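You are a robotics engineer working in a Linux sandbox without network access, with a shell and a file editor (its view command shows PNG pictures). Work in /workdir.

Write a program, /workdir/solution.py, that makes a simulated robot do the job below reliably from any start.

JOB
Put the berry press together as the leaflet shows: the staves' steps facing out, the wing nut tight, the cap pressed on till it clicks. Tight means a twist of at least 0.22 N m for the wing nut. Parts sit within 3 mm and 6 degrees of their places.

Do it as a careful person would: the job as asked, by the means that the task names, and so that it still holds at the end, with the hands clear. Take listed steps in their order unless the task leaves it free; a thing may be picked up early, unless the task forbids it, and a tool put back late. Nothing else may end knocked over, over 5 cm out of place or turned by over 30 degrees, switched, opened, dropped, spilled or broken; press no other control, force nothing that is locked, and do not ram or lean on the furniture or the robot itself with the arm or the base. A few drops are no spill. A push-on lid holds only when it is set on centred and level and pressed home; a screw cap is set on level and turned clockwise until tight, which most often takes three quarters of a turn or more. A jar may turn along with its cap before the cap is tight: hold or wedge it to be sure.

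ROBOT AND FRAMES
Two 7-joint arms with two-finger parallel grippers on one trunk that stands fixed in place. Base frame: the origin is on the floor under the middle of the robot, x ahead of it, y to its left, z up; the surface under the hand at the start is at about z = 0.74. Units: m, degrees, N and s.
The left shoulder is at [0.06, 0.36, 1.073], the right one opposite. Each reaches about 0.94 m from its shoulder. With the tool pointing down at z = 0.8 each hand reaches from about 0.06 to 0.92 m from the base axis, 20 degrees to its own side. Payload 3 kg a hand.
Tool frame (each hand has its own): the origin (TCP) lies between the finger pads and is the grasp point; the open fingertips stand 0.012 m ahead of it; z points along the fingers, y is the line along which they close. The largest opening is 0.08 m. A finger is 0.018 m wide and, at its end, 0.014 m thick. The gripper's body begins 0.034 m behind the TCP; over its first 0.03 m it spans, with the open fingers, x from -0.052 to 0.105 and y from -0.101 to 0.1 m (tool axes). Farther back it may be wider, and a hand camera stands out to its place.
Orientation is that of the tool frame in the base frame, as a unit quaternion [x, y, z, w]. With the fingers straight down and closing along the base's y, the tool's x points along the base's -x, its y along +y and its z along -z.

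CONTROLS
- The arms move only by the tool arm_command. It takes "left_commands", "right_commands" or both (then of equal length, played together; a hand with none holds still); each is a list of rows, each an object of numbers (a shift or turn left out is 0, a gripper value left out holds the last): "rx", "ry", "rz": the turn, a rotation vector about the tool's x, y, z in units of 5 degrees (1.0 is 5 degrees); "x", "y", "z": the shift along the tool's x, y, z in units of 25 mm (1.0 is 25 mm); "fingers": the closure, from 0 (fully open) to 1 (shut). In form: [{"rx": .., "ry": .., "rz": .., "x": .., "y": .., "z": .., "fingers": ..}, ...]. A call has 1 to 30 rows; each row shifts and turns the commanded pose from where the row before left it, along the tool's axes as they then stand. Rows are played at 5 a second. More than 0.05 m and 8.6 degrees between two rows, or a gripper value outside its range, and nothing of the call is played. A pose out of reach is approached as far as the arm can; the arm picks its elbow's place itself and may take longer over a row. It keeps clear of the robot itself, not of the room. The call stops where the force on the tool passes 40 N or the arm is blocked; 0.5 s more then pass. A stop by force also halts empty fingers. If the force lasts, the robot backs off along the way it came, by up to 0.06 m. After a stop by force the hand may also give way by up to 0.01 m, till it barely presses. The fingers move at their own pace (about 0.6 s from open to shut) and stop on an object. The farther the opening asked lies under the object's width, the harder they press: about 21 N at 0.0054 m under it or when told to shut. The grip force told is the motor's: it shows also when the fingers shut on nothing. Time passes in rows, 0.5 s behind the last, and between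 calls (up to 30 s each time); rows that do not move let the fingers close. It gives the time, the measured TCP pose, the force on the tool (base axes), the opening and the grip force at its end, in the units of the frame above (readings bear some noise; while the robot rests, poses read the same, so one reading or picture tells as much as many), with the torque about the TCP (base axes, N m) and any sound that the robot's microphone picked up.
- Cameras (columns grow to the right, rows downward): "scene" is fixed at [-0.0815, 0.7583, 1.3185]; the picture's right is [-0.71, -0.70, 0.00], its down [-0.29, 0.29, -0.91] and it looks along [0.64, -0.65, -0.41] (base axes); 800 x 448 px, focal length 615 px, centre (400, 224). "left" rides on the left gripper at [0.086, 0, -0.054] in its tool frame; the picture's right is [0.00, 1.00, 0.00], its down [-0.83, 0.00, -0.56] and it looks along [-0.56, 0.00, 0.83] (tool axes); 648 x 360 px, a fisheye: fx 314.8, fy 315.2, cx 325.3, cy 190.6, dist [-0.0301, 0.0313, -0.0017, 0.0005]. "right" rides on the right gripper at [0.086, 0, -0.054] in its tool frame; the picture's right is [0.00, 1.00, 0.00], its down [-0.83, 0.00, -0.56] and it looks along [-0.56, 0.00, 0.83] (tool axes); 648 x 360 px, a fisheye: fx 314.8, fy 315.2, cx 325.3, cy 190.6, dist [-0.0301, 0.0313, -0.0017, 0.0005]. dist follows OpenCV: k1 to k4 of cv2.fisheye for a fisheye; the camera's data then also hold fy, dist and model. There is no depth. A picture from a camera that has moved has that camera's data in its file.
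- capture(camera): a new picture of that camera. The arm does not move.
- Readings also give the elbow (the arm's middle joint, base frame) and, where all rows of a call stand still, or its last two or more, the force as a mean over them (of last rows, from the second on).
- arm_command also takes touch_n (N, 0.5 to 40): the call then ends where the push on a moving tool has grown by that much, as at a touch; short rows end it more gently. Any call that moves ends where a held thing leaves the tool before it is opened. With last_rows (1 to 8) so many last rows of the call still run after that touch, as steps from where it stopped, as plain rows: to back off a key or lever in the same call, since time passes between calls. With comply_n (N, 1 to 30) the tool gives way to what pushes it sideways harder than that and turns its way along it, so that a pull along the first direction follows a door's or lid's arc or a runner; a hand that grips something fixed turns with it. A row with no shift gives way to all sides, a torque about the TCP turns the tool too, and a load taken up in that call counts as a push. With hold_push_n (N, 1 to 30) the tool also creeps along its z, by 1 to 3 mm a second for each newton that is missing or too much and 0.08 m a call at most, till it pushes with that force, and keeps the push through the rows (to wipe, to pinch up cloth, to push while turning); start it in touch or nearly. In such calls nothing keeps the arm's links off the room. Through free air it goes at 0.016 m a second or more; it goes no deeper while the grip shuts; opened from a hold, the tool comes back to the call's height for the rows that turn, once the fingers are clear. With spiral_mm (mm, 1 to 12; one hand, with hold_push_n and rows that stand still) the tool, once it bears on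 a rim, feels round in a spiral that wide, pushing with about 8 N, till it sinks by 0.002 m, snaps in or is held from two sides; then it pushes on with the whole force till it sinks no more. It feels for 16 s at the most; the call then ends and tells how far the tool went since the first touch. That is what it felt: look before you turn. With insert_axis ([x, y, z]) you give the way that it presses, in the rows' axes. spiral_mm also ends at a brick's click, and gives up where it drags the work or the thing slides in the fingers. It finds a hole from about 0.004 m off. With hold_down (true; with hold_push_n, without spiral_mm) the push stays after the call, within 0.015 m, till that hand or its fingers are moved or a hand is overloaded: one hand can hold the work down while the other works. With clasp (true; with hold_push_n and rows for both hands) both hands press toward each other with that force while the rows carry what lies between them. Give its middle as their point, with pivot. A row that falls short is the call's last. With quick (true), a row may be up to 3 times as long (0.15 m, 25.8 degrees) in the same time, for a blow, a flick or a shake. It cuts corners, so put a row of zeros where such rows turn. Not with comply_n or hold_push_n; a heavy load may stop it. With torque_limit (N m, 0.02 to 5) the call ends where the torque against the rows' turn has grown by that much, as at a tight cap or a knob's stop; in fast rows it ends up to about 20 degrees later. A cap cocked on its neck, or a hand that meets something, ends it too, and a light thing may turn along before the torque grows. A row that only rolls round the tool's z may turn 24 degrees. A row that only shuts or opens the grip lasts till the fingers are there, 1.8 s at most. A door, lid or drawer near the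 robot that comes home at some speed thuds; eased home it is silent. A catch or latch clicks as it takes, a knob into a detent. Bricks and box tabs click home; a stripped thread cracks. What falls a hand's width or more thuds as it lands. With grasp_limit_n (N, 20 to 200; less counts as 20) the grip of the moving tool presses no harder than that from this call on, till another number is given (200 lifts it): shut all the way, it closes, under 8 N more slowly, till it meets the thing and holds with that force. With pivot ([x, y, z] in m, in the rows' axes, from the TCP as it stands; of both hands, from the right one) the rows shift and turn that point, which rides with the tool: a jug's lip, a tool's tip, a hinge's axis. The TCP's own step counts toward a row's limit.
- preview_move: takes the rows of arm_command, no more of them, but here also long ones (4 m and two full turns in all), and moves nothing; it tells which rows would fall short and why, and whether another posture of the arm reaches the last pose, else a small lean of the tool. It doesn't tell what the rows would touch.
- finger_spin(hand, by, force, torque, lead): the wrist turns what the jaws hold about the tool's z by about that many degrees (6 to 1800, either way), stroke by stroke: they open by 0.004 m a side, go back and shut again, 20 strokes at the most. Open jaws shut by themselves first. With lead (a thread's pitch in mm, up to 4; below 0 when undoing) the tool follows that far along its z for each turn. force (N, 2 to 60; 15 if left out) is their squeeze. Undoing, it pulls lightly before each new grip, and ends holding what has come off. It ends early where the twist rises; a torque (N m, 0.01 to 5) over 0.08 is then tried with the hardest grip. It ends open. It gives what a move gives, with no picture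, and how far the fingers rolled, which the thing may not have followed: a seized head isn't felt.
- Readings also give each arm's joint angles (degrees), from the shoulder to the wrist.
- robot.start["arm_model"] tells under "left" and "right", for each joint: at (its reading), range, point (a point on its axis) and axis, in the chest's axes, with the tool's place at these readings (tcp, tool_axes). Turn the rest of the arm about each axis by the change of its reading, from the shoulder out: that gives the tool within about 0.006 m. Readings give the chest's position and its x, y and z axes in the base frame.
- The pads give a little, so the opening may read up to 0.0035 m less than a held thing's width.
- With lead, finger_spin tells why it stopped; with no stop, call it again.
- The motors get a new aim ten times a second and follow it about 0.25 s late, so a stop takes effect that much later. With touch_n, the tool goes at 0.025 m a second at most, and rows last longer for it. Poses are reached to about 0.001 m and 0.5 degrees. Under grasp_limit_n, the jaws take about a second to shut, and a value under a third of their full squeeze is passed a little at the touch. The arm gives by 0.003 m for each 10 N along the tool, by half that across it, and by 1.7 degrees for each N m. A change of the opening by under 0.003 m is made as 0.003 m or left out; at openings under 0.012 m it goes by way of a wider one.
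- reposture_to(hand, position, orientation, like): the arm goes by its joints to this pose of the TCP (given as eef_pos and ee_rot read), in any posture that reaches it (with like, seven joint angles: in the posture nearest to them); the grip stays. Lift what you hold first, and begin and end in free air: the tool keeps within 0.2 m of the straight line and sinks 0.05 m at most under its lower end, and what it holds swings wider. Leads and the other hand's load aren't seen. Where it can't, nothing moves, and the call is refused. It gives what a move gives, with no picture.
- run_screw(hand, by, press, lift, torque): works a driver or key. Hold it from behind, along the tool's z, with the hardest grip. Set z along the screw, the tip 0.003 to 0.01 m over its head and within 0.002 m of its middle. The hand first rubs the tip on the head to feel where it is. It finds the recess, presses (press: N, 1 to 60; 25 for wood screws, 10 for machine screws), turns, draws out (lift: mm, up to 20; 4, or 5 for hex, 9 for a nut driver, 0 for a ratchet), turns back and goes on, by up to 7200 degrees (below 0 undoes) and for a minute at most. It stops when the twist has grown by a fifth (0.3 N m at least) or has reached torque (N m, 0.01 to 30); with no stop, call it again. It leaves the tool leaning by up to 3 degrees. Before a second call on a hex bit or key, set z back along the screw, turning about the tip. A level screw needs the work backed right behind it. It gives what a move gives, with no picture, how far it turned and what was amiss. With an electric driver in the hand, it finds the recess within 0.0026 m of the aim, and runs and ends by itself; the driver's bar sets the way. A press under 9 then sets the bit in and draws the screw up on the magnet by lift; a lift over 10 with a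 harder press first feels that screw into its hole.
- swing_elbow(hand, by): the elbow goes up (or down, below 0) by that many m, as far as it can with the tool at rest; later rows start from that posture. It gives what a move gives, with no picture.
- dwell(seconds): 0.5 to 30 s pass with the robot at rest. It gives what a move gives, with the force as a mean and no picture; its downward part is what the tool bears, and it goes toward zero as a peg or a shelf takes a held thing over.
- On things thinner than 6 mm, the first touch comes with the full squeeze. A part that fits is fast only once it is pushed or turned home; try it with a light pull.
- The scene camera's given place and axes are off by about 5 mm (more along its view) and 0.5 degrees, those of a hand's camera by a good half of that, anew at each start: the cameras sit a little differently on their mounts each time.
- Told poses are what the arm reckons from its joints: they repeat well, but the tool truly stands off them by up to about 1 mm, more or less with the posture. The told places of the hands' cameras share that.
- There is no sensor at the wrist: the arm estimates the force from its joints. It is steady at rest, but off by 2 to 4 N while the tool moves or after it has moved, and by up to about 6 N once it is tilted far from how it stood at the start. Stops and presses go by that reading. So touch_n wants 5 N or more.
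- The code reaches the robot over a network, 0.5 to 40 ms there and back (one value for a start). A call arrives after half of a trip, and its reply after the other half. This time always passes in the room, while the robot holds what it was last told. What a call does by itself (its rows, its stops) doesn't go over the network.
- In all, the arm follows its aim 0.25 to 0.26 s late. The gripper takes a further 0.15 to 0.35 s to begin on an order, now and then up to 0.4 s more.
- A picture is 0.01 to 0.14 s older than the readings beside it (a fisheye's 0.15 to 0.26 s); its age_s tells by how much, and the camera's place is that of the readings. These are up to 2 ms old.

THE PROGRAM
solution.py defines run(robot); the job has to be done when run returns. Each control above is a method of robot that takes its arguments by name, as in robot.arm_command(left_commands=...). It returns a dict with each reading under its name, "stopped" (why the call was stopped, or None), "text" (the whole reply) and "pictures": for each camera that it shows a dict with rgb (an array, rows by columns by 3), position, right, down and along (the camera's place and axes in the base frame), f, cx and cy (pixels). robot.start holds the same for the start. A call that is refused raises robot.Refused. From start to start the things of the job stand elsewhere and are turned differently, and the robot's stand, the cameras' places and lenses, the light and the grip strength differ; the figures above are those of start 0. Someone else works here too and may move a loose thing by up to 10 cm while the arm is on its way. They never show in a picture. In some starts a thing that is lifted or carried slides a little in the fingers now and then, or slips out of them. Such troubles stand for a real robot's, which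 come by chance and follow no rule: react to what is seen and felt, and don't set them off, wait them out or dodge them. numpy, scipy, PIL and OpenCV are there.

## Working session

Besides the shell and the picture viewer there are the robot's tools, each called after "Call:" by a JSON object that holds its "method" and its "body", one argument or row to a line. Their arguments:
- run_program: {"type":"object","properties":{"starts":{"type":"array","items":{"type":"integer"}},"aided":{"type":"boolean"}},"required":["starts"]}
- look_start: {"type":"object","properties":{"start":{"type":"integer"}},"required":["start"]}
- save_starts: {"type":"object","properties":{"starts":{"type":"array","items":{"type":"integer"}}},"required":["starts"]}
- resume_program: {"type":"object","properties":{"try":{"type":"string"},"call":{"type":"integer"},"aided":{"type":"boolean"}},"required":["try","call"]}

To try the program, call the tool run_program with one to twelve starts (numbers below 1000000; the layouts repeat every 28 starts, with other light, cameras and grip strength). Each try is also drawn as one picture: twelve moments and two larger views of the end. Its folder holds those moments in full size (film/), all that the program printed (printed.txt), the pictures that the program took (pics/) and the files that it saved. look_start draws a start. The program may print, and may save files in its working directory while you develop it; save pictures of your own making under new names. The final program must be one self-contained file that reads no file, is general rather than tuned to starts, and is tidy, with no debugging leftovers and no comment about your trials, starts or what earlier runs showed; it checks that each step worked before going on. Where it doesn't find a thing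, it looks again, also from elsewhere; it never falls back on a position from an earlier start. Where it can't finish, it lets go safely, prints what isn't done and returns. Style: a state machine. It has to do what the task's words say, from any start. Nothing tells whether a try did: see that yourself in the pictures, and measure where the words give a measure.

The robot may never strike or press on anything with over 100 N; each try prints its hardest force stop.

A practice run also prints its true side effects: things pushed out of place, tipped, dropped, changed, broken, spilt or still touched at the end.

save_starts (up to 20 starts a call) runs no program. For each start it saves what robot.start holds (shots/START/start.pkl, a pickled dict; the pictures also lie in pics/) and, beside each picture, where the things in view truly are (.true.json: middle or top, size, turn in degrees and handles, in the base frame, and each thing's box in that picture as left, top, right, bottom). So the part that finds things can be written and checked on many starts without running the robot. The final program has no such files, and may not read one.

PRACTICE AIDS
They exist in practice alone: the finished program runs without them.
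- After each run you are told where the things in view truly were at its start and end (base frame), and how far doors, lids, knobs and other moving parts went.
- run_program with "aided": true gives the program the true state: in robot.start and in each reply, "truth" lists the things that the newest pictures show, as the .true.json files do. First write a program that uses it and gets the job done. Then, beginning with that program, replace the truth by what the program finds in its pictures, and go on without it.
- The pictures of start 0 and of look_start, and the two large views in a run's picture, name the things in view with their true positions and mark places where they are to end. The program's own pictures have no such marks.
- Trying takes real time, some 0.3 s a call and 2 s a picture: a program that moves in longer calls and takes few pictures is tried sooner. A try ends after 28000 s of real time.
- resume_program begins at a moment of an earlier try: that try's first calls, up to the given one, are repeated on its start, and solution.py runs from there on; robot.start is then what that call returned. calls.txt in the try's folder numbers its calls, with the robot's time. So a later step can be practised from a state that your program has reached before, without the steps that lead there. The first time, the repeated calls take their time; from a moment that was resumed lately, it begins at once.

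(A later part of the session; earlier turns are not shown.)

Call:
{"method": "run_program", "body": {
  "starts": [250,251,252,255,256,257,258,259,261,274,281,282]
}}

```text
start 250: the program ran to its end; ended at 979 s after 387 calls; force stops 0; side effects: none; picture: runs/056_start250/film.png
truly, at the start (base frame, m): socket ring middle [0.468, -0.202, 0.752], turned -111.0 degrees; oak stave middle [0.838, 0.198, 0.787], turned 36.0 degrees; oak stave middle [0.524, -0.007, 0.787], turned -43.0 degrees; oak stave middle [0.811, 0.014, 0.787], turned 90.0 degrees; oak stave middle [0.594, 0.24, 0.787], turned -123.0 degrees; oak stave middle [0.629, 0.1, 0.787], turned -127.0 degrees; oak stave middle [0.652, 0.326, 0.787], turned -93.0 degrees; oak stave middle [0.716, 0.027, 0.787], turned 164.0 degrees; oak stave middle [0.696, -0.212, 0.787], turned -172.0 degrees; top hoop middle [0.763, -0.447, 0.749], turned 2.0 degrees; pressing plate middle [0.509, 0.367, 0.766], turned 63.0 degrees; spacer block middle [0.455, 0.198, 0.752], turned -62.0 degrees; spacer block middle [0.829, 0.311, 0.752], turned -158.0 degrees; thrust washer middle [0.467, -0.471, 0.744], turned 119.0 degrees; wing nut middle [0.565, -0.358, 0.75], turned 66.0 degrees; spindle cap middle [0.78, -0.304, 0.749], turned 18.0 degrees
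truly, at the end (base frame, m): socket ring middle [0.68, -0.1, 0.787], turned -46.0 degrees; oak stave middle [0.68, -0.155, 0.826], turned -91.0 degrees; oak stave middle [0.719, -0.139, 0.826], turned -46.0 degrees; oak stave middle [0.681, -0.044, 0.827], turned 90.0 degrees; oak stave middle [0.641, -0.138, 0.826], turned -136.0 degrees; oak stave middle [0.641, -0.06, 0.827], turned 135.0 degrees; oak stave middle [0.72, -0.061, 0.826], turned 44.0 degrees; oak stave middle [0.625, -0.099, 0.826], turned 179.0 degrees; oak stave middle [0.736, -0.101, 0.826], turned -1.0 degrees; top hoop middle [0.681, -0.1, 0.861], turned 90.0 degrees; pressing plate middle [0.68, -0.1, 0.809], turned 30.0 degrees; spacer block middle [0.68, -0.1, 0.847], turned -76.0 degrees; spacer block middle [0.68, -0.099, 0.871], turned 172.0 degrees; thrust washer middle [0.68, -0.101, 0.887], turned 164.0 degrees; wing nut middle [0.68, -0.1, 0.901], turned 60.0 degrees; spindle cap middle [0.68, -0.1, 0.922], turned 38.0 degrees
The press is together.

start 251: the program ran to its end; ended at 1018 s after 409 calls; force stops 0; side effects: none; picture: runs/056_start251/film.png
truly, at the start (base frame, m): socket ring middle [0.496, -0.178, 0.752], turned -139.0 degrees; oak stave middle [0.794, 0.044, 0.787], turned 129.0 degrees; oak stave middle [0.626, 0.161, 0.787], turned 107.0 degrees; oak stave middle [0.49, -0.058, 0.757], turned 99.0 degrees; oak stave middle [0.488, 0.01, 0.787], turned 68.0 degrees; oak stave middle [0.744, 0.084, 0.787], turned -103.0 degrees; oak stave middle [0.557, 0.088, 0.787], turned -58.0 degrees; oak stave middle [0.57, 0.381, 0.787], turned -92.0 degrees; oak stave middle [0.619, 0.294, 0.787], turned 155.0 degrees; top hoop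 middle [0.819, -0.366, 0.749], turned -132.0 degrees; pressing plate middle [0.447, 0.126, 0.766], turned 16.0 degrees; spacer block middle [0.85, 0.249, 0.752], turned -131.0 degrees; spacer block middle [0.699, 0.396, 0.752], turned 29.0 degrees; thrust washer middle [0.669, -0.563, 0.744], turned -57.0 degrees; wing nut middle [0.604, -0.462, 0.75], turned -134.0 degrees; spindle cap middle [0.644, -0.294, 0.749], turned -179.0 degrees
truly, at the end (base frame, m): socket ring middle [0.68, -0.05, 0.787], turned -90.0 degrees; oak stave middle [0.68, 0.005, 0.826], turned 90.0 degrees; oak stave middle [0.719, -0.09, 0.826], turned -46.0 degrees; oak stave middle [0.624, -0.05, 0.826], turned 179.0 degrees; oak stave middle [0.719, -0.011, 0.826], turned 45.0 degrees; oak stave middle [0.735, -0.051, 0.826], turned -1.0 degrees; oak stave middle [0.64, -0.089, 0.826], turned -136.0 degrees; oak stave middle [0.679, -0.106, 0.826], turned -90.0 degrees; oak stave middle [0.64, -0.011, 0.826], turned 135.0 degrees; top hoop middle [0.68, -0.05, 0.861], turned -90.0 degrees; pressing plate middle [0.68, -0.05, 0.809], turned 23.0 degrees; spacer block middle [0.68, -0.05, 0.847], turned -178.0 degrees; spacer block middle [0.68, -0.049, 0.871], turned 0.0 degrees; thrust washer middle [0.68, -0.049, 0.887], turned -20.0 degrees; wing nut middle [0.68, -0.05, 0.901], turned -115.0 degrees; spindle cap middle [0.68, -0.05, 0.924], turned -149.0 degrees
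carry: the part slipped out of the fingers
The press is together.

start 252: the program ran to its end; ended at 957 s after 394 calls; force stops 0; side effects: none; picture: runs/056_start252/film.png
truly, at the start (base frame, m): socket ring middle [0.56, -0.305, 0.752], turned -166.0 degrees; oak stave middle [0.667, 0.504, 0.787], turned -9.0 degrees; oak stave middle [0.522, 0.37, 0.787], turned 137.0 degrees; oak stave middle [0.607, 0.316, 0.787], turned -87.0 degrees; oak stave middle [0.44, 0.362, 0.787], turned 178.0 degrees; oak stave middle [0.762, 0.141, 0.787], turned 115.0 degrees; oak stave middle [0.82, 0.226, 0.787], turned -51.0 degrees; oak stave middle [0.558, 0.087, 0.787], turned -135.0 degrees; oak stave middle [0.833, 0.298, 0.787], turned 135.0 degrees; top hoop middle [0.756, -0.132, 0.749], turned -64.0 degrees; pressing plate middle [0.616, 0.23, 0.766], turned -90.0 degrees; spacer block middle [0.483, 0.221, 0.752], turned -73.0 degrees; spacer block middle [0.621, 0.408, 0.752], turned 150.0 degrees; thrust washer middle [0.772, -0.328, 0.744], turned -21.0 degrees; wing nut middle [0.826, -0.42, 0.75], turned -157.0 degrees; spindle cap middle [0.53, -0.018, 0.749], turned -145.0 degrees
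truly, at the end (base frame, m): socket ring middle [0.68, 0.05, 0.787], turned -90.0 degrees; oak stave middle [0.64, 0.011, 0.826], turned -135.0 degrees; oak stave middle [0.624, 0.05, 0.827], turned 180.0 degrees; oak stave middle [0.718, 0.011, 0.827], turned -45.0 degrees; oak stave middle [0.719, 0.089, 0.826], turned 45.0 degrees; oak stave middle [0.64, 0.09, 0.826], turned 135.0 degrees; oak stave middle [0.735, 0.05, 0.826], turned 0.0 degrees; oak stave middle [0.679, -0.004, 0.827], turned -90.0 degrees; oak stave middle [0.68, 0.106, 0.826], turned 89.0 degrees; top hoop middle [0.68, 0.05, 0.861], turned -90.0 degrees; pressing plate middle [0.68, 0.05, 0.809], turned -115.0 degrees; spacer block middle [0.68, 0.05, 0.847], turned -67.0 degrees; spacer block middle [0.68, 0.051, 0.871], turned 117.0 degrees; thrust washer middle [0.68, 0.05, 0.887], turned -20.0 degrees; wing nut middle [0.68, 0.05, 0.901], turned -109.0 degrees; spindle cap middle [0.68, 0.05, 0.922], turned -116.0 degrees
The press is together.

start 255: the program ran to its end; ended at 936 s after 375 calls; force stops 0; side effects: none; picture: runs/056_start255/film.png
truly, at the start (base frame, m): socket ring middle [0.529, -0.302, 0.752], turned 26.0 degrees; oak stave middle [0.526, 0.232, 0.787], turned 4.0 degrees; oak stave middle [0.635, 0.169, 0.787], turned 164.0 degrees; oak stave middle [0.454, 0.277, 0.787], turned 147.0 degrees; oak stave middle [0.646, -0.195, 0.787], turned -18.0 degrees; oak stave middle [0.75, 0.357, 0.787], turned 69.0 degrees; oak stave middle [0.612, 0.221, 0.787], turned -69.0 degrees; oak stave middle [0.793, -0.005, 0.787], turned 148.0 degrees; oak stave middle [0.772, 0.081, 0.787], turned -115.0 degrees; top hoop middle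 [0.885, -0.361, 0.749], turned -13.0 degrees; pressing plate middle [0.454, -0.129, 0.766], turned -140.0 degrees; spacer block middle [0.641, 0.438, 0.752], turned 114.0 degrees; spacer block middle [0.467, 0.403, 0.752], turned 140.0 degrees; thrust washer middle [0.6, -0.501, 0.744], turned 56.0 degrees; wing nut middle [0.78, -0.172, 0.75], turned 136.0 degrees; spindle cap middle [0.72, -0.5, 0.749], turned 130.0 degrees
truly, at the end (base frame, m): socket ring middle [0.68, -0.05, 0.787], turned 90.0 degrees; oak stave middle [0.64, -0.089, 0.826], turned -135.0 degrees; oak stave middle [0.641, -0.01, 0.826], turned 135.0 degrees; oak stave middle [0.624, -0.05, 0.826], turned 179.0 degrees; oak stave middle [0.735, -0.05, 0.826], turned -1.0 degrees; oak stave middle [0.68, -0.105, 0.826], turned -90.0 degrees; oak stave middle [0.719, -0.089, 0.826], turned -45.0 degrees; oak stave middle [0.68, 0.006, 0.826], turned 90.0 degrees; oak stave middle [0.719, -0.01, 0.826], turned 45.0 degrees; top hoop middle [0.68, -0.05, 0.861], turned 90.0 degrees; pressing plate middle [0.68, -0.05, 0.809], turned -154.0 degrees; spacer block middle [0.68, -0.049, 0.871], turned 85.0 degrees; spacer block middle [0.68, -0.05, 0.847], turned 111.0 degrees; thrust washer middle [0.68, -0.05, 0.887], turned 72.0 degrees; wing nut middle [0.68, -0.05, 0.901], turned 64.0 degrees; spindle cap middle [0.68, -0.05, 0.922], turned 173.0 degrees
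The press is together.

start 256: the program ran to its end; ended at 1040 s after 417 calls; force stops 0; side effects: none; picture: runs/056_start256/film.png
truly, at the start (base frame, m): socket ring middle [0.589, -0.239, 0.752], turned -82.0 degrees; oak stave middle [0.415, 0.127, 0.787], turned 61.0 degrees; oak stave middle [0.685, 0.115, 0.787], turned -8.0 degrees; oak stave middle [0.834, 0.247, 0.787], turned -126.0 degrees; oak stave middle [0.792, 0.058, 0.787], turned -159.0 degrees; oak stave middle [0.746, 0.103, 0.787], turned -157.0 degrees; oak stave middle [0.832, -0.018, 0.787], turned 161.0 degrees; oak stave middle [0.907, 0.353, 0.787], turned 37.0 degrees; oak stave middle [0.414, 0.268, 0.787], turned -163.0 degrees; top hoop middle [0.905, -0.383, 0.749], turned 27.0 degrees; pressing plate middle [0.586, 0.224, 0.766], turned -20.0 degrees; spacer block middle [0.828, 0.167, 0.752], turned -1.0 degrees; spacer block middle [0.618, 0.387, 0.752], turned 159.0 degrees; thrust washer middle [0.56, -0.085, 0.744], turned -150.0 degrees; wing nut middle [0.448, -0.308, 0.75], turned 127.0 degrees; spindle cap middle [0.702, -0.444, 0.749], turned 74.0 degrees
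truly, at the end (base frame, m): socket ring middle [0.68, 0.0, 0.787], turned -46.0 degrees; oak stave middle [0.624, 0.0, 0.826], turned 180.0 degrees; oak stave middle [0.64, -0.039, 0.826], turned -135.0 degrees; oak stave middle [0.735, -0.001, 0.826], turned -1.0 degrees; oak stave middle [0.679, -0.056, 0.826], turned -91.0 degrees; oak stave middle [0.681, 0.055, 0.826], turned 90.0 degrees; oak stave middle [0.641, 0.039, 0.826], turned 135.0 degrees; oak stave middle [0.719, -0.04, 0.826], turned -46.0 degrees; oak stave middle [0.719, 0.039, 0.826], turned 45.0 degrees; top hoop middle [0.68, -0.001, 0.861], turned 90.0 degrees; pressing plate middle [0.68, -0.001, 0.809], turned -40.0 degrees; spacer block middle [0.68, 0.0, 0.847], turned -37.0 degrees; spacer block middle [0.68, 0.001, 0.871], turned 130.0 degrees; thrust washer middle [0.68, 0.0, 0.887], turned -135.0 degrees; wing nut middle [0.68, 0.0, 0.901], turned 70.0 degrees; spindle cap middle [0.68, 0.0, 0.922], turned 86.0 degrees
reach_down: the hand met something over the top hoop
The press is together.

start 257: the program ran to its end; ended at 943 s after 381 calls; force stops 0; side effects: none; picture: runs/056_start257/film.png
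truly, at the start (base frame, m): socket ring middle [0.611, -0.181, 0.752], turned 179.0 degrees; oak stave middle [0.552, 0.197, 0.787], turned 172.0 degrees; oak stave middle [0.797, 0.144, 0.787], turned 170.0 degrees; oak stave middle [0.64, 0.392, 0.787], turned 26.0 degrees; oak stave middle [0.53, 0.422, 0.787], turned 128.0 degrees; oak stave middle [0.636, 0.221, 0.787], turned -119.0 degrees; oak stave middle [0.822, 0.305, 0.787], turned 21.0 degrees; oak stave middle [0.564, 0.104, 0.787], turned 151.0 degrees; oak stave middle [0.81, 0.416, 0.787], turned -31.0 degrees; top hoop middle [0.792, -0.222, 0.749], turned 178.0 degrees; pressing plate middle [0.473, 0.088, 0.766], turned -19.0 degrees; spacer block middle [0.674, 0.486, 0.752], turned 52.0 degrees; spacer block middle [0.573, 0.338, 0.752], turned -108.0 degrees; thrust washer middle [0.645, -0.44, 0.744], turned -129.0 degrees; wing nut middle [0.775, -0.383, 0.75], turned -49.0 degrees; spindle cap middle [0.685, -0.355, 0.749], turned 156.0 degrees
truly, at the end (base frame, m): socket ring middle [0.68, 0.05, 0.787], turned -90.0 degrees; oak stave middle [0.681, 0.105, 0.827], turned 90.0 degrees; oak stave middle [0.642, 0.089, 0.826], turned 135.0 degrees; oak stave middle [0.736, 0.05, 0.826], turned 0.0 degrees; oak stave middle [0.641, 0.011, 0.826], turned -135.0 degrees; oak stave middle [0.625, 0.05, 0.826], turned 180.0 degrees; oak stave middle [0.68, -0.005, 0.826], turned -90.0 degrees; oak stave middle [0.72, 0.089, 0.827], turned 45.0 degrees; oak stave middle [0.719, 0.011, 0.826], turned -45.0 degrees; top hoop middle [0.68, 0.049, 0.861], turned -90.0 degrees; pressing plate middle [0.68, 0.05, 0.809], turned -2.0 degrees; spacer block middle [0.68, 0.05, 0.871], turned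 11.0 degrees; spacer block middle [0.68, 0.05, 0.847], turned -149.0 degrees; thrust washer middle [0.68, 0.049, 0.887], turned -101.0 degrees; wing nut middle [0.68, 0.05, 0.901], turned -103.0 degrees; spindle cap middle [0.68, 0.05, 0.922], turned -169.0 degrees
The press is together.

start 258: the program ran to its end; ended at 2308 s after 1001 calls; force stops 0; side effects: none; picture: runs/056_start258/film.png
truly, at the start (base frame, m): socket ring middle [0.634, -0.22, 0.752], turned -97.0 degrees; oak stave middle [0.528, 0.018, 0.787], turned 159.0 degrees; oak stave middle [0.785, -0.006, 0.787], turned 111.0 degrees; oak stave middle [0.777, 0.088, 0.787], turned -144.0 degrees; oak stave middle [0.833, 0.268, 0.787], turned 66.0 degrees; oak stave middle [0.499, 0.331, 0.787], turned -67.0 degrees; oak stave middle [0.74, 0.381, 0.787], turned -167.0 degrees; oak stave middle [0.62, 0.391, 0.787], turned 56.0 degrees; oak stave middle [0.522, -0.157, 0.787], turned -70.0 degrees; top hoop middle [0.85, -0.385, 0.749], turned 81.0 degrees; pressing plate middle [0.537, 0.143, 0.766], turned -104.0 degrees; spacer block middle [0.643, 0.124, 0.752], turned -104.0 degrees; spacer block middle [0.923, 0.274, 0.752], turned -38.0 degrees; thrust washer middle [0.629, -0.365, 0.744], turned -2.0 degrees; wing nut middle [0.486, -0.297, 0.75], turned -53.0 degrees; spindle cap middle [0.658, -0.475, 0.749], turned -32.0 degrees
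truly, at the end (base frame, m): socket ring middle [0.68, -0.05, 0.787], turned 0.0 degrees; oak stave middle [0.735, -0.05, 0.827], turned 0.0 degrees; oak stave middle [0.68, 0.006, 0.826], turned 90.0 degrees; oak stave middle [0.68, -0.105, 0.826], turned -90.0 degrees; oak stave middle [0.641, -0.089, 0.827], turned -135.0 degrees; oak stave middle [0.719, -0.011, 0.827], turned 45.0 degrees; oak stave middle [0.641, -0.011, 0.827], turned 135.0 degrees; oak stave middle [0.625, -0.05, 0.827], turned -180.0 degrees; oak stave middle [0.719, -0.089, 0.826], turned -45.0 degrees; top hoop middle [0.681, -0.05, 0.861], turned 90.0 degrees; pressing plate middle [0.68, -0.05, 0.809], turned -124.0 degrees; spacer block middle [0.68, -0.051, 0.871], turned -74.0 degrees; spacer block middle [0.679, -0.05, 0.847], turned -80.0 degrees; thrust washer middle [0.68, -0.051, 0.887], turned 8.0 degrees; wing nut middle [0.68, -0.05, 0.901], turned -115.0 degrees; spindle cap middle [0.68, -0.05, 0.922], turned -16.0 degrees
carry: the part slipped out of the fingers
carry: the part slipped out of the fingers
carry: the part slipped out of the fingers
carry: the part slipped out of the fingers
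carry: the part slipped out of the fingers
The press is together.

start 259: the program ran to its end; ended at 1192 s after 490 calls; force stops 0; side effects: none; picture: runs/056_start259/film.png
truly, at the start (base frame, m): socket ring middle [0.716, -0.18, 0.752], turned -121.0 degrees; oak stave middle [0.561, 0.022, 0.787], turned -35.0 degrees; oak stave middle [0.804, 0.067, 0.787], turned 27.0 degrees; oak stave middle [0.594, -0.125, 0.787], turned -144.0 degrees; oak stave middle [0.494, 0.059, 0.787], turned -88.0 degrees; oak stave middle [0.657, 0.139, 0.787], turned -163.0 degrees; oak stave middle [0.851, 0.18, 0.787], turned 6.0 degrees; oak stave middle [0.644, 0.444, 0.787], turned 172.0 degrees; oak stave middle [0.72, 0.119, 0.787], turned 164.0 degrees; top hoop middle [0.851, -0.4, 0.749], turned -85.0 degrees; pressing plate middle [0.541, 0.184, 0.766], turned -58.0 degrees; spacer block middle [0.781, 0.501, 0.752], turned 162.0 degrees; spacer block middle [0.94, 0.388, 0.752], turned 99.0 degrees; thrust washer middle [0.542, -0.381, 0.744], turned 102.0 degrees; wing nut middle [0.52, -0.113, 0.75], turned -154.0 degrees; spindle cap middle [0.678, -0.324, 0.749], turned 71.0 degrees
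truly, at the end (base frame, m): socket ring middle [0.68, 0.0, 0.787], turned 91.0 degrees; oak stave middle [0.72, -0.038, 0.826], turned -43.0 degrees; oak stave middle [0.625, 0.0, 0.826], turned -180.0 degrees; oak stave middle [0.641, -0.039, 0.826], turned -134.0 degrees; oak stave middle [0.719, 0.04, 0.826], turned 46.0 degrees; oak stave middle [0.68, 0.056, 0.827], turned 90.0 degrees; oak stave middle [0.735, 0.001, 0.826], turned 1.0 degrees; oak stave middle [0.641, 0.039, 0.827], turned 135.0 degrees; oak stave middle [0.681, -0.055, 0.826], turned -89.0 degrees; top hoop middle [0.681, -0.001, 0.861], turned 90.0 degrees; pressing plate middle [0.68, 0.0, 0.809], turned -79.0 degrees; spacer block middle [0.68, 0.0, 0.871], turned 120.0 degrees; spacer block middle [0.68, 0.0, 0.847], turned 30.0 degrees; thrust washer middle [0.68, -0.001, 0.887], turned 114.0 degrees; wing nut middle [0.68, 0.0, 0.901], turned -108.0 degrees; spindle cap middle [0.68, 0.0, 0.924], turned 102.0 degrees
grasp: the fingers didn't close on the top hoop
The press is together.

start 261: the program ran to its end; ended at 1045 s after 427 calls; force stops 0; side effects: none; picture: runs/056_start261/film.png
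truly, at the start (base frame, m): socket ring middle [0.5, -0.1, 0.752], turned 144.0 degrees; oak stave middle [0.888, 0.334, 0.787], turned 48.0 degrees; oak stave middle [0.771, 0.03, 0.787], turned -141.0 degrees; oak stave middle [0.715, 0.05, 0.787], turned -110.0 degrees; oak stave middle [0.632, -0.198, 0.787], turned 42.0 degrees; oak stave middle [0.746, 0.353, 0.787], turned -64.0 degrees; oak stave middle [0.893, 0.236, 0.787], turned -140.0 degrees; oak stave middle [0.612, 0.115, 0.787], turned 31.0 degrees; oak stave middle [0.714, -0.15, 0.787], turned 112.0 degrees; top hoop middle [0.705, -0.314, 0.749], turned 12.0 degrees; pressing plate middle [0.516, 0.083, 0.766], turned 17.0 degrees; spacer block middle [0.639, 0.22, 0.752], turned -80.0 degrees; spacer block middle [0.557, 0.302, 0.752], turned 43.0 degrees; thrust washer middle [0.741, -0.441, 0.744], turned 163.0 degrees; wing nut middle [0.556, -0.44, 0.75], turned -60.0 degrees; spindle cap middle [0.541, -0.523, 0.749], turned -141.0 degrees
truly, at the end (base frame, m): socket ring middle [0.68, -0.05, 0.787], turned 134.0 degrees; oak stave middle [0.718, -0.09, 0.826], turned -45.0 degrees; oak stave middle [0.641, -0.011, 0.826], turned 134.0 degrees; oak stave middle [0.679, -0.105, 0.826], turned -91.0 degrees; oak stave middle [0.735, -0.051, 0.826], turned 0.0 degrees; oak stave middle [0.624, -0.05, 0.826], turned 179.0 degrees; oak stave middle [0.64, -0.089, 0.826], turned -136.0 degrees; oak stave middle [0.719, -0.012, 0.826], turned 44.0 degrees; oak stave middle [0.681, 0.005, 0.826], turned 89.0 degrees; top hoop middle [0.679, -0.05, 0.861], turned 90.0 degrees; pressing plate middle [0.68, -0.05, 0.809], turned 22.0 degrees; spacer block middle [0.68, -0.05, 0.847],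 turned -104.0 degrees; spacer block middle [0.68, -0.05, 0.871], turned 3.0 degrees; thrust washer middle [0.68, -0.05, 0.887], turned 178.0 degrees; wing nut middle [0.68, -0.05, 0.901], turned -115.0 degrees; spindle cap middle [0.68, -0.05, 0.924], turned -96.0 degrees
grasp: the fingers didn't close on the spacer
The press is together.

start 274: the program ran to its end; ended at 934 s after 371 calls; force stops 0; side effects: none; picture: runs/056_start274/film.png
truly, at the start (base frame, m): socket ring middle [0.446, -0.179, 0.752], turned -114.0 degrees; oak stave middle [0.459, 0.162, 0.787], turned -89.0 degrees; oak stave middle [0.814, -0.033, 0.787], turned -172.0 degrees; oak stave middle [0.481, 0.202, 0.787], turned -136.0 degrees; oak stave middle [0.826, 0.066, 0.787], turned -33.0 degrees; oak stave middle [0.82, 0.122, 0.787], turned -98.0 degrees; oak stave middle [0.497, 0.353, 0.787], turned -175.0 degrees; oak stave middle [0.766, 0.42, 0.787], turned 12.0 degrees; oak stave middle [0.59, 0.356, 0.787], turned 53.0 degrees; top hoop middle [0.889, -0.323, 0.749], turned 169.0 degrees; pressing plate middle [0.59, 0.202, 0.766], turned 111.0 degrees; spacer block middle [0.877, 0.349, 0.752], turned -155.0 degrees; spacer block middle [0.583, 0.474, 0.752], turned -142.0 degrees; thrust washer middle [0.534, -0.328, 0.744], turned -167.0 degrees; wing nut middle [0.685, -0.248, 0.75], turned 175.0 degrees; spindle cap middle [0.663, -0.352, 0.749], turned 7.0 degrees
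truly, at the end (base frame, m): socket ring middle [0.68, 0.0, 0.787], turned -45.0 degrees; oak stave middle [0.719, 0.04, 0.826], turned 45.0 degrees; oak stave middle [0.68, 0.056, 0.826], turned 90.0 degrees; oak stave middle [0.719, -0.039, 0.826], turned -45.0 degrees; oak stave middle [0.736, 0.001, 0.826], turned 0.0 degrees; oak stave middle [0.68, -0.055, 0.826], turned -90.0 degrees; oak stave middle [0.641, 0.039, 0.826], turned 135.0 degrees; oak stave middle [0.641, -0.039, 0.826], turned -135.0 degrees; oak stave middle [0.625, 0.0, 0.826], turned -180.0 degrees; top hoop middle [0.681, 0.0, 0.861], turned -90.0 degrees; pressing plate middle [0.679, 0.0, 0.809], turned 120.0 degrees; spacer block middle [0.68, 0.001, 0.847], turned 150.0 degrees; spacer block middle [0.681, -0.001, 0.871], turned -179.0 degrees; thrust washer middle [0.68, 0.0, 0.887], turned -152.0 degrees; wing nut middle [0.68, 0.0, 0.901], turned -104.0 degrees; spindle cap middle [0.68, 0.0, 0.922], turned 34.0 degrees
The press is together.

start 281: the program ran to its end; ended at 1499 s after 597 calls; force stops 0; side effects: none; picture: runs/056_start281/film.png
truly, at the start (base frame, m): socket ring middle [0.452, 0.011, 0.752], turned -157.0 degrees; oak stave middle [0.865, 0.441, 0.787], turned -163.0 degrees; oak stave middle [0.565, 0.192, 0.787], turned 115.0 degrees; oak stave middle [0.725, 0.21, 0.787], turned -28.0 degrees; oak stave middle [0.78, 0.194, 0.787], turned 120.0 degrees; oak stave middle [0.649, 0.342, 0.787], turned -88.0 degrees; oak stave middle [0.587, 0.299, 0.787], turned -108.0 degrees; oak stave middle [0.586, 0.465, 0.787], turned 58.0 degrees; oak stave middle [0.823, 0.12, 0.787], turned 115.0 degrees; top hoop middle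 [0.733, -0.16, 0.749], turned 158.0 degrees; pressing plate middle [0.426, 0.319, 0.766], turned 80.0 degrees; spacer block middle [0.516, 0.448, 0.752], turned 26.0 degrees; spacer block middle [0.716, 0.521, 0.752], turned 16.0 degrees; thrust washer middle [0.757, -0.354, 0.744], turned 32.0 degrees; wing nut middle [0.82, 0.011, 0.75], turned 17.0 degrees; spindle cap middle [0.6, -0.372, 0.749], turned 98.0 degrees
truly, at the end (base frame, m): socket ring middle [0.68, 0.1, 0.787], turned -135.0 degrees; oak stave middle [0.68, 0.156, 0.826], turned 90.0 degrees; oak stave middle [0.625, 0.1, 0.826], turned -179.0 degrees; oak stave middle [0.68, 0.045, 0.826], turned -90.0 degrees; oak stave middle [0.719, 0.14, 0.826], turned 45.0 degrees; oak stave middle [0.735, 0.1, 0.826], turned 0.0 degrees; oak stave middle [0.641, 0.061, 0.826], turned -135.0 degrees; oak stave middle [0.719, 0.061, 0.826], turned -45.0 degrees; oak stave middle [0.64, 0.14, 0.826], turned 135.0 degrees; top hoop middle [0.68, 0.1, 0.861], turned 90.0 degrees; pressing plate middle [0.68, 0.1, 0.809], turned 30.0 degrees; spacer block middle [0.68, 0.1, 0.847], turned -15.0 degrees; spacer block middle [0.68, 0.101, 0.871], turned 0.0 degrees; thrust washer middle [0.681, 0.099, 0.887], turned 51.0 degrees; wing nut middle [0.68, 0.1, 0.901], turned -155.0 degrees; spindle cap middle [0.68, 0.1, 0.922], turned 95.0 degrees
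carry: the part slipped out of the fingers
carry: the part slipped out of the fingers
The press is together.

start 282: the program ran to its end; ended at 1021 s after 417 calls; force stops 1, the hardest at 40 N; side effects: none; picture: runs/056_start282/film.png
truly, at the start (base frame, m): socket ring middle [0.563, -0.075, 0.752], turned -88.0 degrees; oak stave middle [0.537, 0.293, 0.787], turned -55.0 degrees; oak stave middle [0.462, 0.288, 0.787], turned -126.0 degrees; oak stave middle [0.678, 0.314, 0.787], turned -64.0 degrees; oak stave middle [0.854, 0.307, 0.787], turned 111.0 degrees; oak stave middle [0.806, 0.532, 0.787], turned 145.0 degrees; oak stave middle [0.814, 0.204, 0.787], turned -137.0 degrees; oak stave middle [0.564, 0.198, 0.787], turned -106.0 degrees; oak stave middle [0.843, 0.143, 0.787], turned -165.0 degrees; top hoop middle [0.749, -0.11, 0.749], turned -61.0 degrees; pressing plate middle [0.563, 0.073, 0.766], turned 67.0 degrees; spacer block middle [0.599, 0.554, 0.752], turned 41.0 degrees; spacer block middle [0.883, 0.476, 0.752], turned 126.0 degrees; thrust washer middle [0.677, -0.357, 0.744], turned 153.0 degrees; wing nut middle [0.605, -0.367, 0.75], turned -63.0 degrees; spindle cap middle [0.631, -0.297, 0.749], turned 87.0 degrees
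truly, at the end (base frame, m): socket ring middle [0.73, 0.1, 0.787], turned 1.0 degrees; oak stave middle [0.674, 0.1, 0.826], turned -179.0 degrees; oak stave middle [0.785, 0.101, 0.826], turned 1.0 degrees; oak stave middle [0.769, 0.14, 0.826], turned 45.0 degrees; oak stave middle [0.69, 0.139, 0.826], turned 135.0 degrees; oak stave middle [0.729, 0.156, 0.826], turned 90.0 degrees; oak stave middle [0.769, 0.062, 0.826], turned -44.0 degrees; oak stave middle [0.691, 0.061, 0.826], turned -134.0 degrees; oak stave middle [0.731, 0.045, 0.826], turned -89.0 degrees; top hoop middle [0.73, 0.1, 0.861], turned -91.0 degrees; pressing plate middle [0.73, 0.099, 0.809], turned 47.0 degrees; spacer block middle [0.73, 0.1, 0.871], turned 15.0 degrees; spacer block middle [0.73, 0.1, 0.847], turned 92.0 degrees; thrust washer middle [0.73, 0.101, 0.887], turned 153.0 degrees; wing nut middle [0.73, 0.1, 0.901], turned -143.0 degrees; spindle cap middle [0.73, 0.1, 0.922], turned 68.0 degrees
turn_nut: stopped in row 1 (left hand): the force on the tool passed its limit at 40 N (the readings are from after the stop); the commanded pose is now the measured one
The press is together.
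```

```bash
cd /workdir && cmp solution.py final_056.py && echo same && wc -l solution.py && grep -n "open(\|truth\|pickle\|np.load\|imread\|imwrite" solution.py | head; ls runs/056_start282; cat runs/056_start282/printed.txt | tail -60
```

```text
same
2120 solution.py
calls.txt
film
film.png
pics
printed.txt
solution.py
turn_nut: stopped in row 1 (left hand): the force on the tool passed its limit at 40 N (the readings are from after the stop); the commanded pose is now the measured one
The press is together.
```

View /workdir/runs/056_start282/film.png

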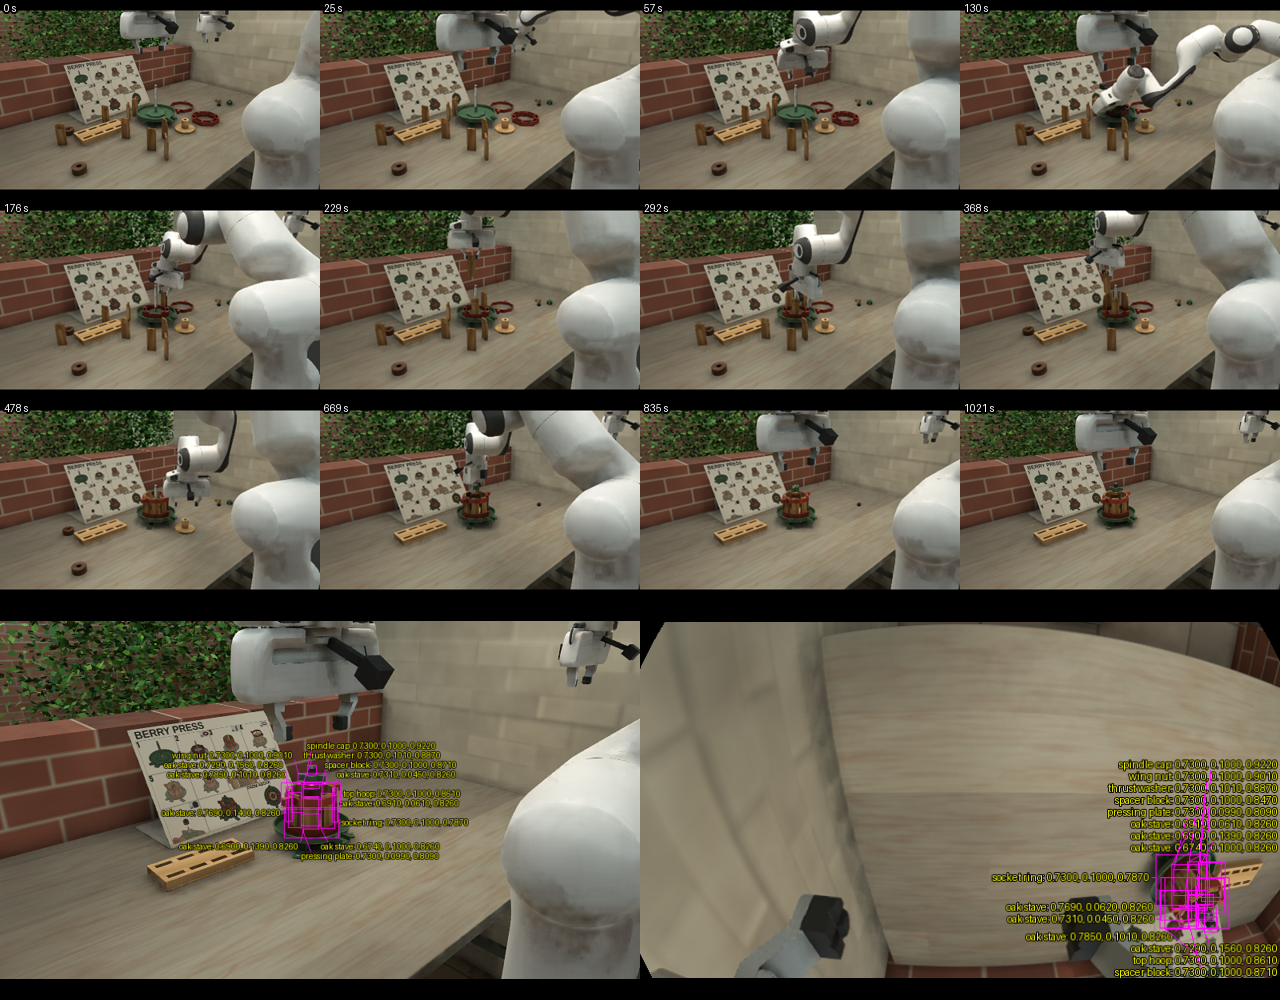

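```bash
cd /workdir && grep -n "def turn_nut" -A75 solution.py; wc -l runs/056_start282/calls.txt; head -5 runs/056_start282/calls.txt; awk 'NR>0' runs/056_start282/calls.txt | grep -n -i "force\|stopp\|spin" | tail -40 | cut -c1-260
```

```text
2039:    def turn_nut(self):
2040-        """One clockwise stroke of about half a turn. The nut is tight when it is down and stalls twice running."""
2041-        arm, nut = self.arm, self.seated[-1]
2042-        self.strokes += 1
2043-        if self.strokes > MOST_STROKES:
2044-            return self.finish
2045-        gap, point = nut.where[2, 3] - NUT_TIGHT_Z, apply(nut.where, WINGS)
2046-        middle = arm.middle_yaw(point)
2047-        first = middle - 60 + (yaw_of(nut.where) + 90 - middle + 60) % 180
2048-        arm.play(rolling(arm.tool[:3, 3], point, arm.yaw_near(middle), first, 8), rest=1)
2049-        arm.set_fingers(0)
2050-        if arm.opening < WING_SPAN - 5 * MM:
2051-            arm.set_fingers(FULL_OPENING)
2052-            return self.straddle_nut
2053-        start = point - 2 * MM * UP * (gap > 9 * MM)  # a push, so that the thread takes
2054-        end = start - PITCH * (first - middle + 90) / 360 * UP
2055-        stalled = arm.twist(rolling(start, end, first, middle - 90, 8 if gap > NEARLY_DOWN else 3.5), TWIST_NM)
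2056-        turned_by, slid_off = first - arm.yaw_near(middle), arm.opening < WING_SPAN - 5 * MM
2057-        arm.set_fingers(FULL_OPENING)
2058-        nut.where = nut.where @ flat_pose(0, 0, -PITCH * turned_by / 360, -turned_by)
2059-        self.tight = self.stalled and stalled and gap < NEARLY_DOWN and turned_by < 45
2060-        self.stalled = stalled
2061-        if self.tight:
2062-            arm.rise(45 * MM)
2063-            return self.choose
2064-        return self.turn_nut if not slid_off and self.see_nut([0]) else self.straddle_nut
2065-
2066-    def press_cap(self):
2067-        """Presses the cap with the shut fingertips, harder each time, till it clicks."""
2068-        cap = self.seated[-1]
2069-        touch = self.hover_over(apply(cap.where, 30 * MM * UP))
2070-        arm = self.arm
2071-        arm.set_fingers(0)
2072-        for force in (22, 30, 36, 40):
2073-            arm.feel_down(raised(touch, 4 * MM))
2074-            arm.play(path_between(arm.aim, raised(touch, -40 * MM), step=2.5 * MM), touch_n=force)
2075-            self.clicked = bool(re.search("snap|click", str(arm.reading.get("heard"))))
2076-            arm.rise(touch[2, 3] + 15 * MM - arm.tool[2, 3])
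2077-            if self.clicked:
2078-                return self.centre_hoop
2079-        self.mishaps += 5
2080-        raise Mishap("the cap didn't click")
2081-
2082-    # ------------------------------------------------------------ states: setbacks and the end
2083-
2084-    def recover(self):
2085-        """Sets a held part down on the bench; with empty hands, looks at everything again."""
2086-        arm, trip = self.arm, self.trip
2087-        arm.holding = arm.holding and arm.opening > trip.grip.width - 5 * MM
2088-        if not arm.holding:
2089-            if 5 * MM < arm.opening < FULL_OPENING - 3 * MM:
2090-                arm.set_fingers(min(arm.opening + 6 * MM, FULL_OPENING))
2091-            if not arm.route_to(arm.home, self.room, FULL_OPENING):
2092-                arm.back_off(30 * MM, 30 * MM)
2093-            return self.survey if self.base else self.locate
2094-        refused = self.misses == len(TRIES) and not trip.goal.on_press
2095-        trip.goal, self.misses = self.bench_goal(trip.thing), 0
2096-        target = best_place(arm, self.room, trip.grip, trip.goal)[1]
2097-        if refused or target is None:
2098-            return self.put_back
2099-        trip.target = trip.goal.poses[target]
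2100-        return self.carry
2101-
2102-    def put_back(self):
2103-        """Lets the held part go where it was taken from."""
2104-        arm, trip = self.arm, self.trip
2105-        arm.travel(trip.pick, self.room, trip.grip.width, trip.load)
2106-        arm.feel_down(raised(trip.pick, MM))
2107-        arm.set_fingers(trip.grip.opening)
2108-        arm.rise(0.0, trip.grip.lead)
2109-        return self.survey
2110-
2111-    def finish(self):
2112-        """Lets go and takes both hands clear."""
2113-        if self.arm.holding:
2114-            self.put_back()
417 runs/056_start282/calls.txt
1 3.2 s arm_command
2 5.3 s arm_command
3 5.3 s capture
4 7.8 s arm_command
5 7.8 s capture
```

```bash
cd /workdir && for d in runs/056_start*; do echo "== $d"; cmp $d/solution.py solution.py && cat $d/printed.txt | cut -c1-200; done
```

```text
== runs/056_start250
The press is together.
== runs/056_start251
carry: the part slipped out of the fingers
The press is together.
== runs/056_start252
The press is together.
== runs/056_start255
The press is together.
== runs/056_start256
reach_down: the hand met something over the top hoop
The press is together.
== runs/056_start257
The press is together.
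== runs/056_start258
carry: the part slipped out of the fingers
carry: the part slipped out of the fingers
carry: the part slipped out of the fingers
carry: the part slipped out of the fingers
carry: the part slipped out of the fingers
The press is together.
== runs/056_start259
grasp: the fingers didn't close on the top hoop
The press is together.
== runs/056_start261
grasp: the fingers didn't close on the spacer
The press is together.
== runs/056_start274
The press is together.
== runs/056_start281
carry: the part slipped out of the fingers
carry: the part slipped out of the fingers
The press is together.
== runs/056_start282
turn_nut: stopped in row 1 (left hand): the force on the tool passed its limit at 40 N (the readings are from after the stop); the commanded pose is now the measured one
The press is together.
```

```bash
cd /workdir && sed -n 2111,2120p solution.py; grep -n "self.tight\|The press is together\|TWIST_NM\|NUT_TIGHT_Z\|NEARLY_DOWN" solution.py; grep -n "def choose" -A40 solution.py; grep -n "def twist" -A22 solution.py; grep -n "def straddle_nut" -A30 solution.py; grep -n "def see_nut" -A25 solution.py; sed -n 290,417p runs/056_start282/calls.txt | paste - - - - | column -t | cut -c1-200
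```

```text
    def finish(self):
        """Lets go and takes both hands clear."""
        if self.arm.holding:
            self.put_back()
        for arm in (self.arm, *without(self.arms, self.arm)):
            arm.park(self.room)


def run(robot):
    Job(robot).run()
1594:NUT_TIGHT_Z = TABLE_Z + 151 * MM
1595:NEARLY_DOWN = 4 * MM
1597:TWIST_NM = 0.45
1610:        self.stalled = self.tight = self.clicked = False
1625:        undone += ["wing nut not tight"] * (not self.tight) + ["cap not clicked home"] * (not self.clicked)
1626:        print("NOT DONE: " + ", ".join(undone) if undone else "The press is together.")
1763:                    seat[2, 3] = np.clip(thing.where[2, 3], NUT_TIGHT_Z, seat[2, 3])
1834:        if self.seated and self.seated[-1].kind is NUT and not self.tight:
2045:        gap, point = nut.where[2, 3] - NUT_TIGHT_Z, apply(nut.where, WINGS)
2055:        stalled = arm.twist(rolling(start, end, first, middle - 90, 8 if gap > NEARLY_DOWN else 3.5), TWIST_NM)
2059:        self.tight = self.stalled and stalled and gap < NEARLY_DOWN and turned_by < 45
2061:        if self.tight:
1832:    def choose(self):
1833-        """Decides on the next step."""
1834-        if self.seated and self.seated[-1].kind is NUT and not self.tight:
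1835-            return self.straddle_nut
1836-        if not self.wanting:
1837-            return self.finish if self.clicked else self.press_cap
1838-        self.trips += 1
1839-        if self.trips > MOST_TRIPS:
1840-            return self.finish
1841-        kind, hopeless = self.wanting[0], set()
1842-        for thing, way in itertools.filterfalse(hopeless.__contains__, self.errands(kind)):
1843-            self.trip = next(filter(self.is_passable, sorted(way(thing), key=self.dislike)), None)
1844-            if self.trip:
1845-                self.tried.append(self.trip)
1846-                return self.approach
1847-            hopeless.add((thing, way))
1848-        self.searches += 1
1849-        self.mishaps += 3
1850-        raise Mishap(f"no {kind.name} can be taken")
1851-
1852-    def approach(self):
1853-        """Brings the hand over the part, and checks that it and its neighbours are where they were."""
1854-        trip, thing, arm = self.trip, self.trip.thing, self.trip.arm
1855-        self.engage(arm)
1856-        if not self.is_passable(trip, from_home=False):
1857-            arm.park(self.room)
1858-        arm.travel(trip.entry, self.room, trip.grip.opening, over=VIEWING)
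1859-        view = arm.look()
1860-        for other in without(self.loose, thing):
1861-            if norm((other.middle - thing.middle)[:2]) < 0.2 and view.inside(view.project(other.middle), 25):
1862-                rest = without(self.things, other)
1863-                seen = rate(fit(other, [view], rest, ON_BENCH), [view], rest)
1864-                if seen.shown > 0.6 and (seen.agreement < DOUBTED / 2 or norm(seen.middle - other.middle) > 10 * MM):
1865-                    self.doubt(other)
1866-        if thing in self.seated:
1867-            trip.pick = self.seat_error(thing.kind, view) @ trip.pick
1868-            return self.reach_down
1869-        others = without(self.things, thing)
1870-        if thing.on_bench:
1871-            seen = best_resting([thing], [view], others)
1872-        else:
38:def twist(six):
39-    """The pose for a shift (m) and a rotation vector (rad)."""
40-    return pose(six[:3], Rotation.from_rotvec(six[3:]).as_matrix())
41-
42-
43-def inverse(matrix):
44-    axes = matrix[:3, :3].T
45-    return pose(-axes @ matrix[:3, 3], axes)
46-
47-
48-def apply(matrix, points):
49-    return np.asarray(points, float) @ matrix[:3, :3].T + matrix[:3, 3]
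50-
51-
52-def apply_each(matrices, points):
53-    return points @ matrices[:, :3, :3].transpose(0, 2, 1) + matrices[:, None, :3, 3]
54-
55-
56-def shifted(matrix, shift):
57-    return pose(matrix[:3, 3] + shift, matrix[:3, :3])
58-
59-
60-def raised(matrices, rise):
--
1468:    def twist(self, poses, torque):
1469-        """Rolls through the poses. Returns whether what the fingers hold stalled them, or they slid off it."""
1470-        try:
1471-            return self.play(poses, torque_limit=torque)
1472-        except Slip:
1473-            return True
1474-
1475-    def park(self, room):
1476-        """Goes home, clear of the bench, and brings the elbow back up."""
1477-        if norm(self.tool[:3, 3] - self.home[:3, 3]) > 0.01:
1478-            self.travel(self.home, room, FULL_OPENING)
1479-        if abs(self.joints - self.home_joints).max() > 15:
1480-            self.reading = self.robot.reposture_to(
1481-                hand=self.side, position=self.home[:3, 3].tolist(),
1482-                orientation=Rotation.from_matrix(DOWN).as_quat().tolist(), like=self.home_joints.tolist())
1483-            self.aim = self.home
1484-
1485-    def within_reach(self, where):
1486-        """The pose, drawn toward the shoulder as far as it has to be."""
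1487-        toward = unit((self.chain.shoulder - where[:3, 3]) * (1, 1, 0))
1488-        poses = np.array([shifted(where, toward * way) for way in np.arange(0, 0.3, 0.02)])
1489-        return poses[np.argmax(self.chain.strain(poses) < 4)]
1490-
2030:    def straddle_nut(self):
2031-        """Finds the nut's wings from above, and sets the open fingers beside them."""
2032-        tool = self.hover_over(apply(self.seated[-1].where, WINGS))
2033-        if not self.see_nut(range(0, 180, 15)):
2034-            raise Mishap("the wing nut isn't seen on the spindle")
2035-        if self.arm.feel_down(tool) > 3 * MM:
2036-            raise Mishap("the hand met something over the wing nut")
2037-        return self.turn_nut
2038-
2039-    def turn_nut(self):
2040-        """One clockwise stroke of about half a turn. The nut is tight when it is down and stalls twice running."""
2041-        arm, nut = self.arm, self.seated[-1]
2042-        self.strokes += 1
2043-        if self.strokes > MOST_STROKES:
2044-            return self.finish
2045-        gap, point = nut.where[2, 3] - NUT_TIGHT_Z, apply(nut.where, WINGS)
2046-        middle = arm.middle_yaw(point)
2047-        first = middle - 60 + (yaw_of(nut.where) + 90 - middle + 60) % 180
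2048-        arm.play(rolling(arm.tool[:3, 3], point, arm.yaw_near(middle), first, 8), rest=1)
2049-        arm.set_fingers(0)
2050-        if arm.opening < WING_SPAN - 5 * MM:
2051-            arm.set_fingers(FULL_OPENING)
2052-            return self.straddle_nut
2053-        start = point - 2 * MM * UP * (gap > 9 * MM)  # a push, so that the thread takes
2054-        end = start - PITCH * (first - middle + 90) / 360 * UP
2055-        stalled = arm.twist(rolling(start, end, first, middle - 90, 8 if gap > NEARLY_DOWN else 3.5), TWIST_NM)
2056-        turned_by, slid_off = first - arm.yaw_near(middle), arm.opening < WING_SPAN - 5 * MM
2057-        arm.set_fingers(FULL_OPENING)
2058-        nut.where = nut.where @ flat_pose(0, 0, -PITCH * turned_by / 360, -turned_by)
2059-        self.tight = self.stalled and stalled and gap < NEARLY_DOWN and turned_by < 45
2060-        self.stalled = stalled
2021:    def see_nut(self, yaws):
2022-        """Notes the height and the yaw at which a view shows the nut; returns whether it does."""
2023-        nut = self.seated[-1]
2024-        guesses = [Thing(NUT, nut.where @ flat_pose(0, 0, 0, yaw)) for yaw in yaws]
2025-        seen = best_fit(guesses, [self.arm.look()], without(self.things, nut), ON_SPINDLE)
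2026-        if seen.agreement > DOUBTED:
2027-            nut.where = flat_pose(*self.base.where[:2, 3], seen.where[2, 3], yaw_of(seen.where))
2028-        return seen.agreement > DOUBTED
2029-
2030-    def straddle_nut(self):
2031-        """Finds the nut's wings from above, and sets the open fingers beside them."""
2032-        tool = self.hover_over(apply(self.seated[-1].where, WINGS))
2033-        if not self.see_nut(range(0, 180, 15)):
2034-            raise Mishap("the wing nut isn't seen on the spindle")
2035-        if self.arm.feel_down(tool) > 3 * MM:
2036-            raise Mishap("the hand met something over the wing nut")
2037-        return self.turn_nut
2038-
2039-    def turn_nut(self):
2040-        """One clockwise stroke of about half a turn. The nut is tight when it is down and stalls twice running."""
2041-        arm, nut = self.arm, self.seated[-1]
2042-        self.strokes += 1
2043-        if self.strokes > MOST_STROKES:
2044-            return self.finish
2045-        gap, point = nut.where[2, 3] - NUT_TIGHT_Z, apply(nut.where, WINGS)
2046-        middle = arm.middle_yaw(point)bash: column: command not found
```

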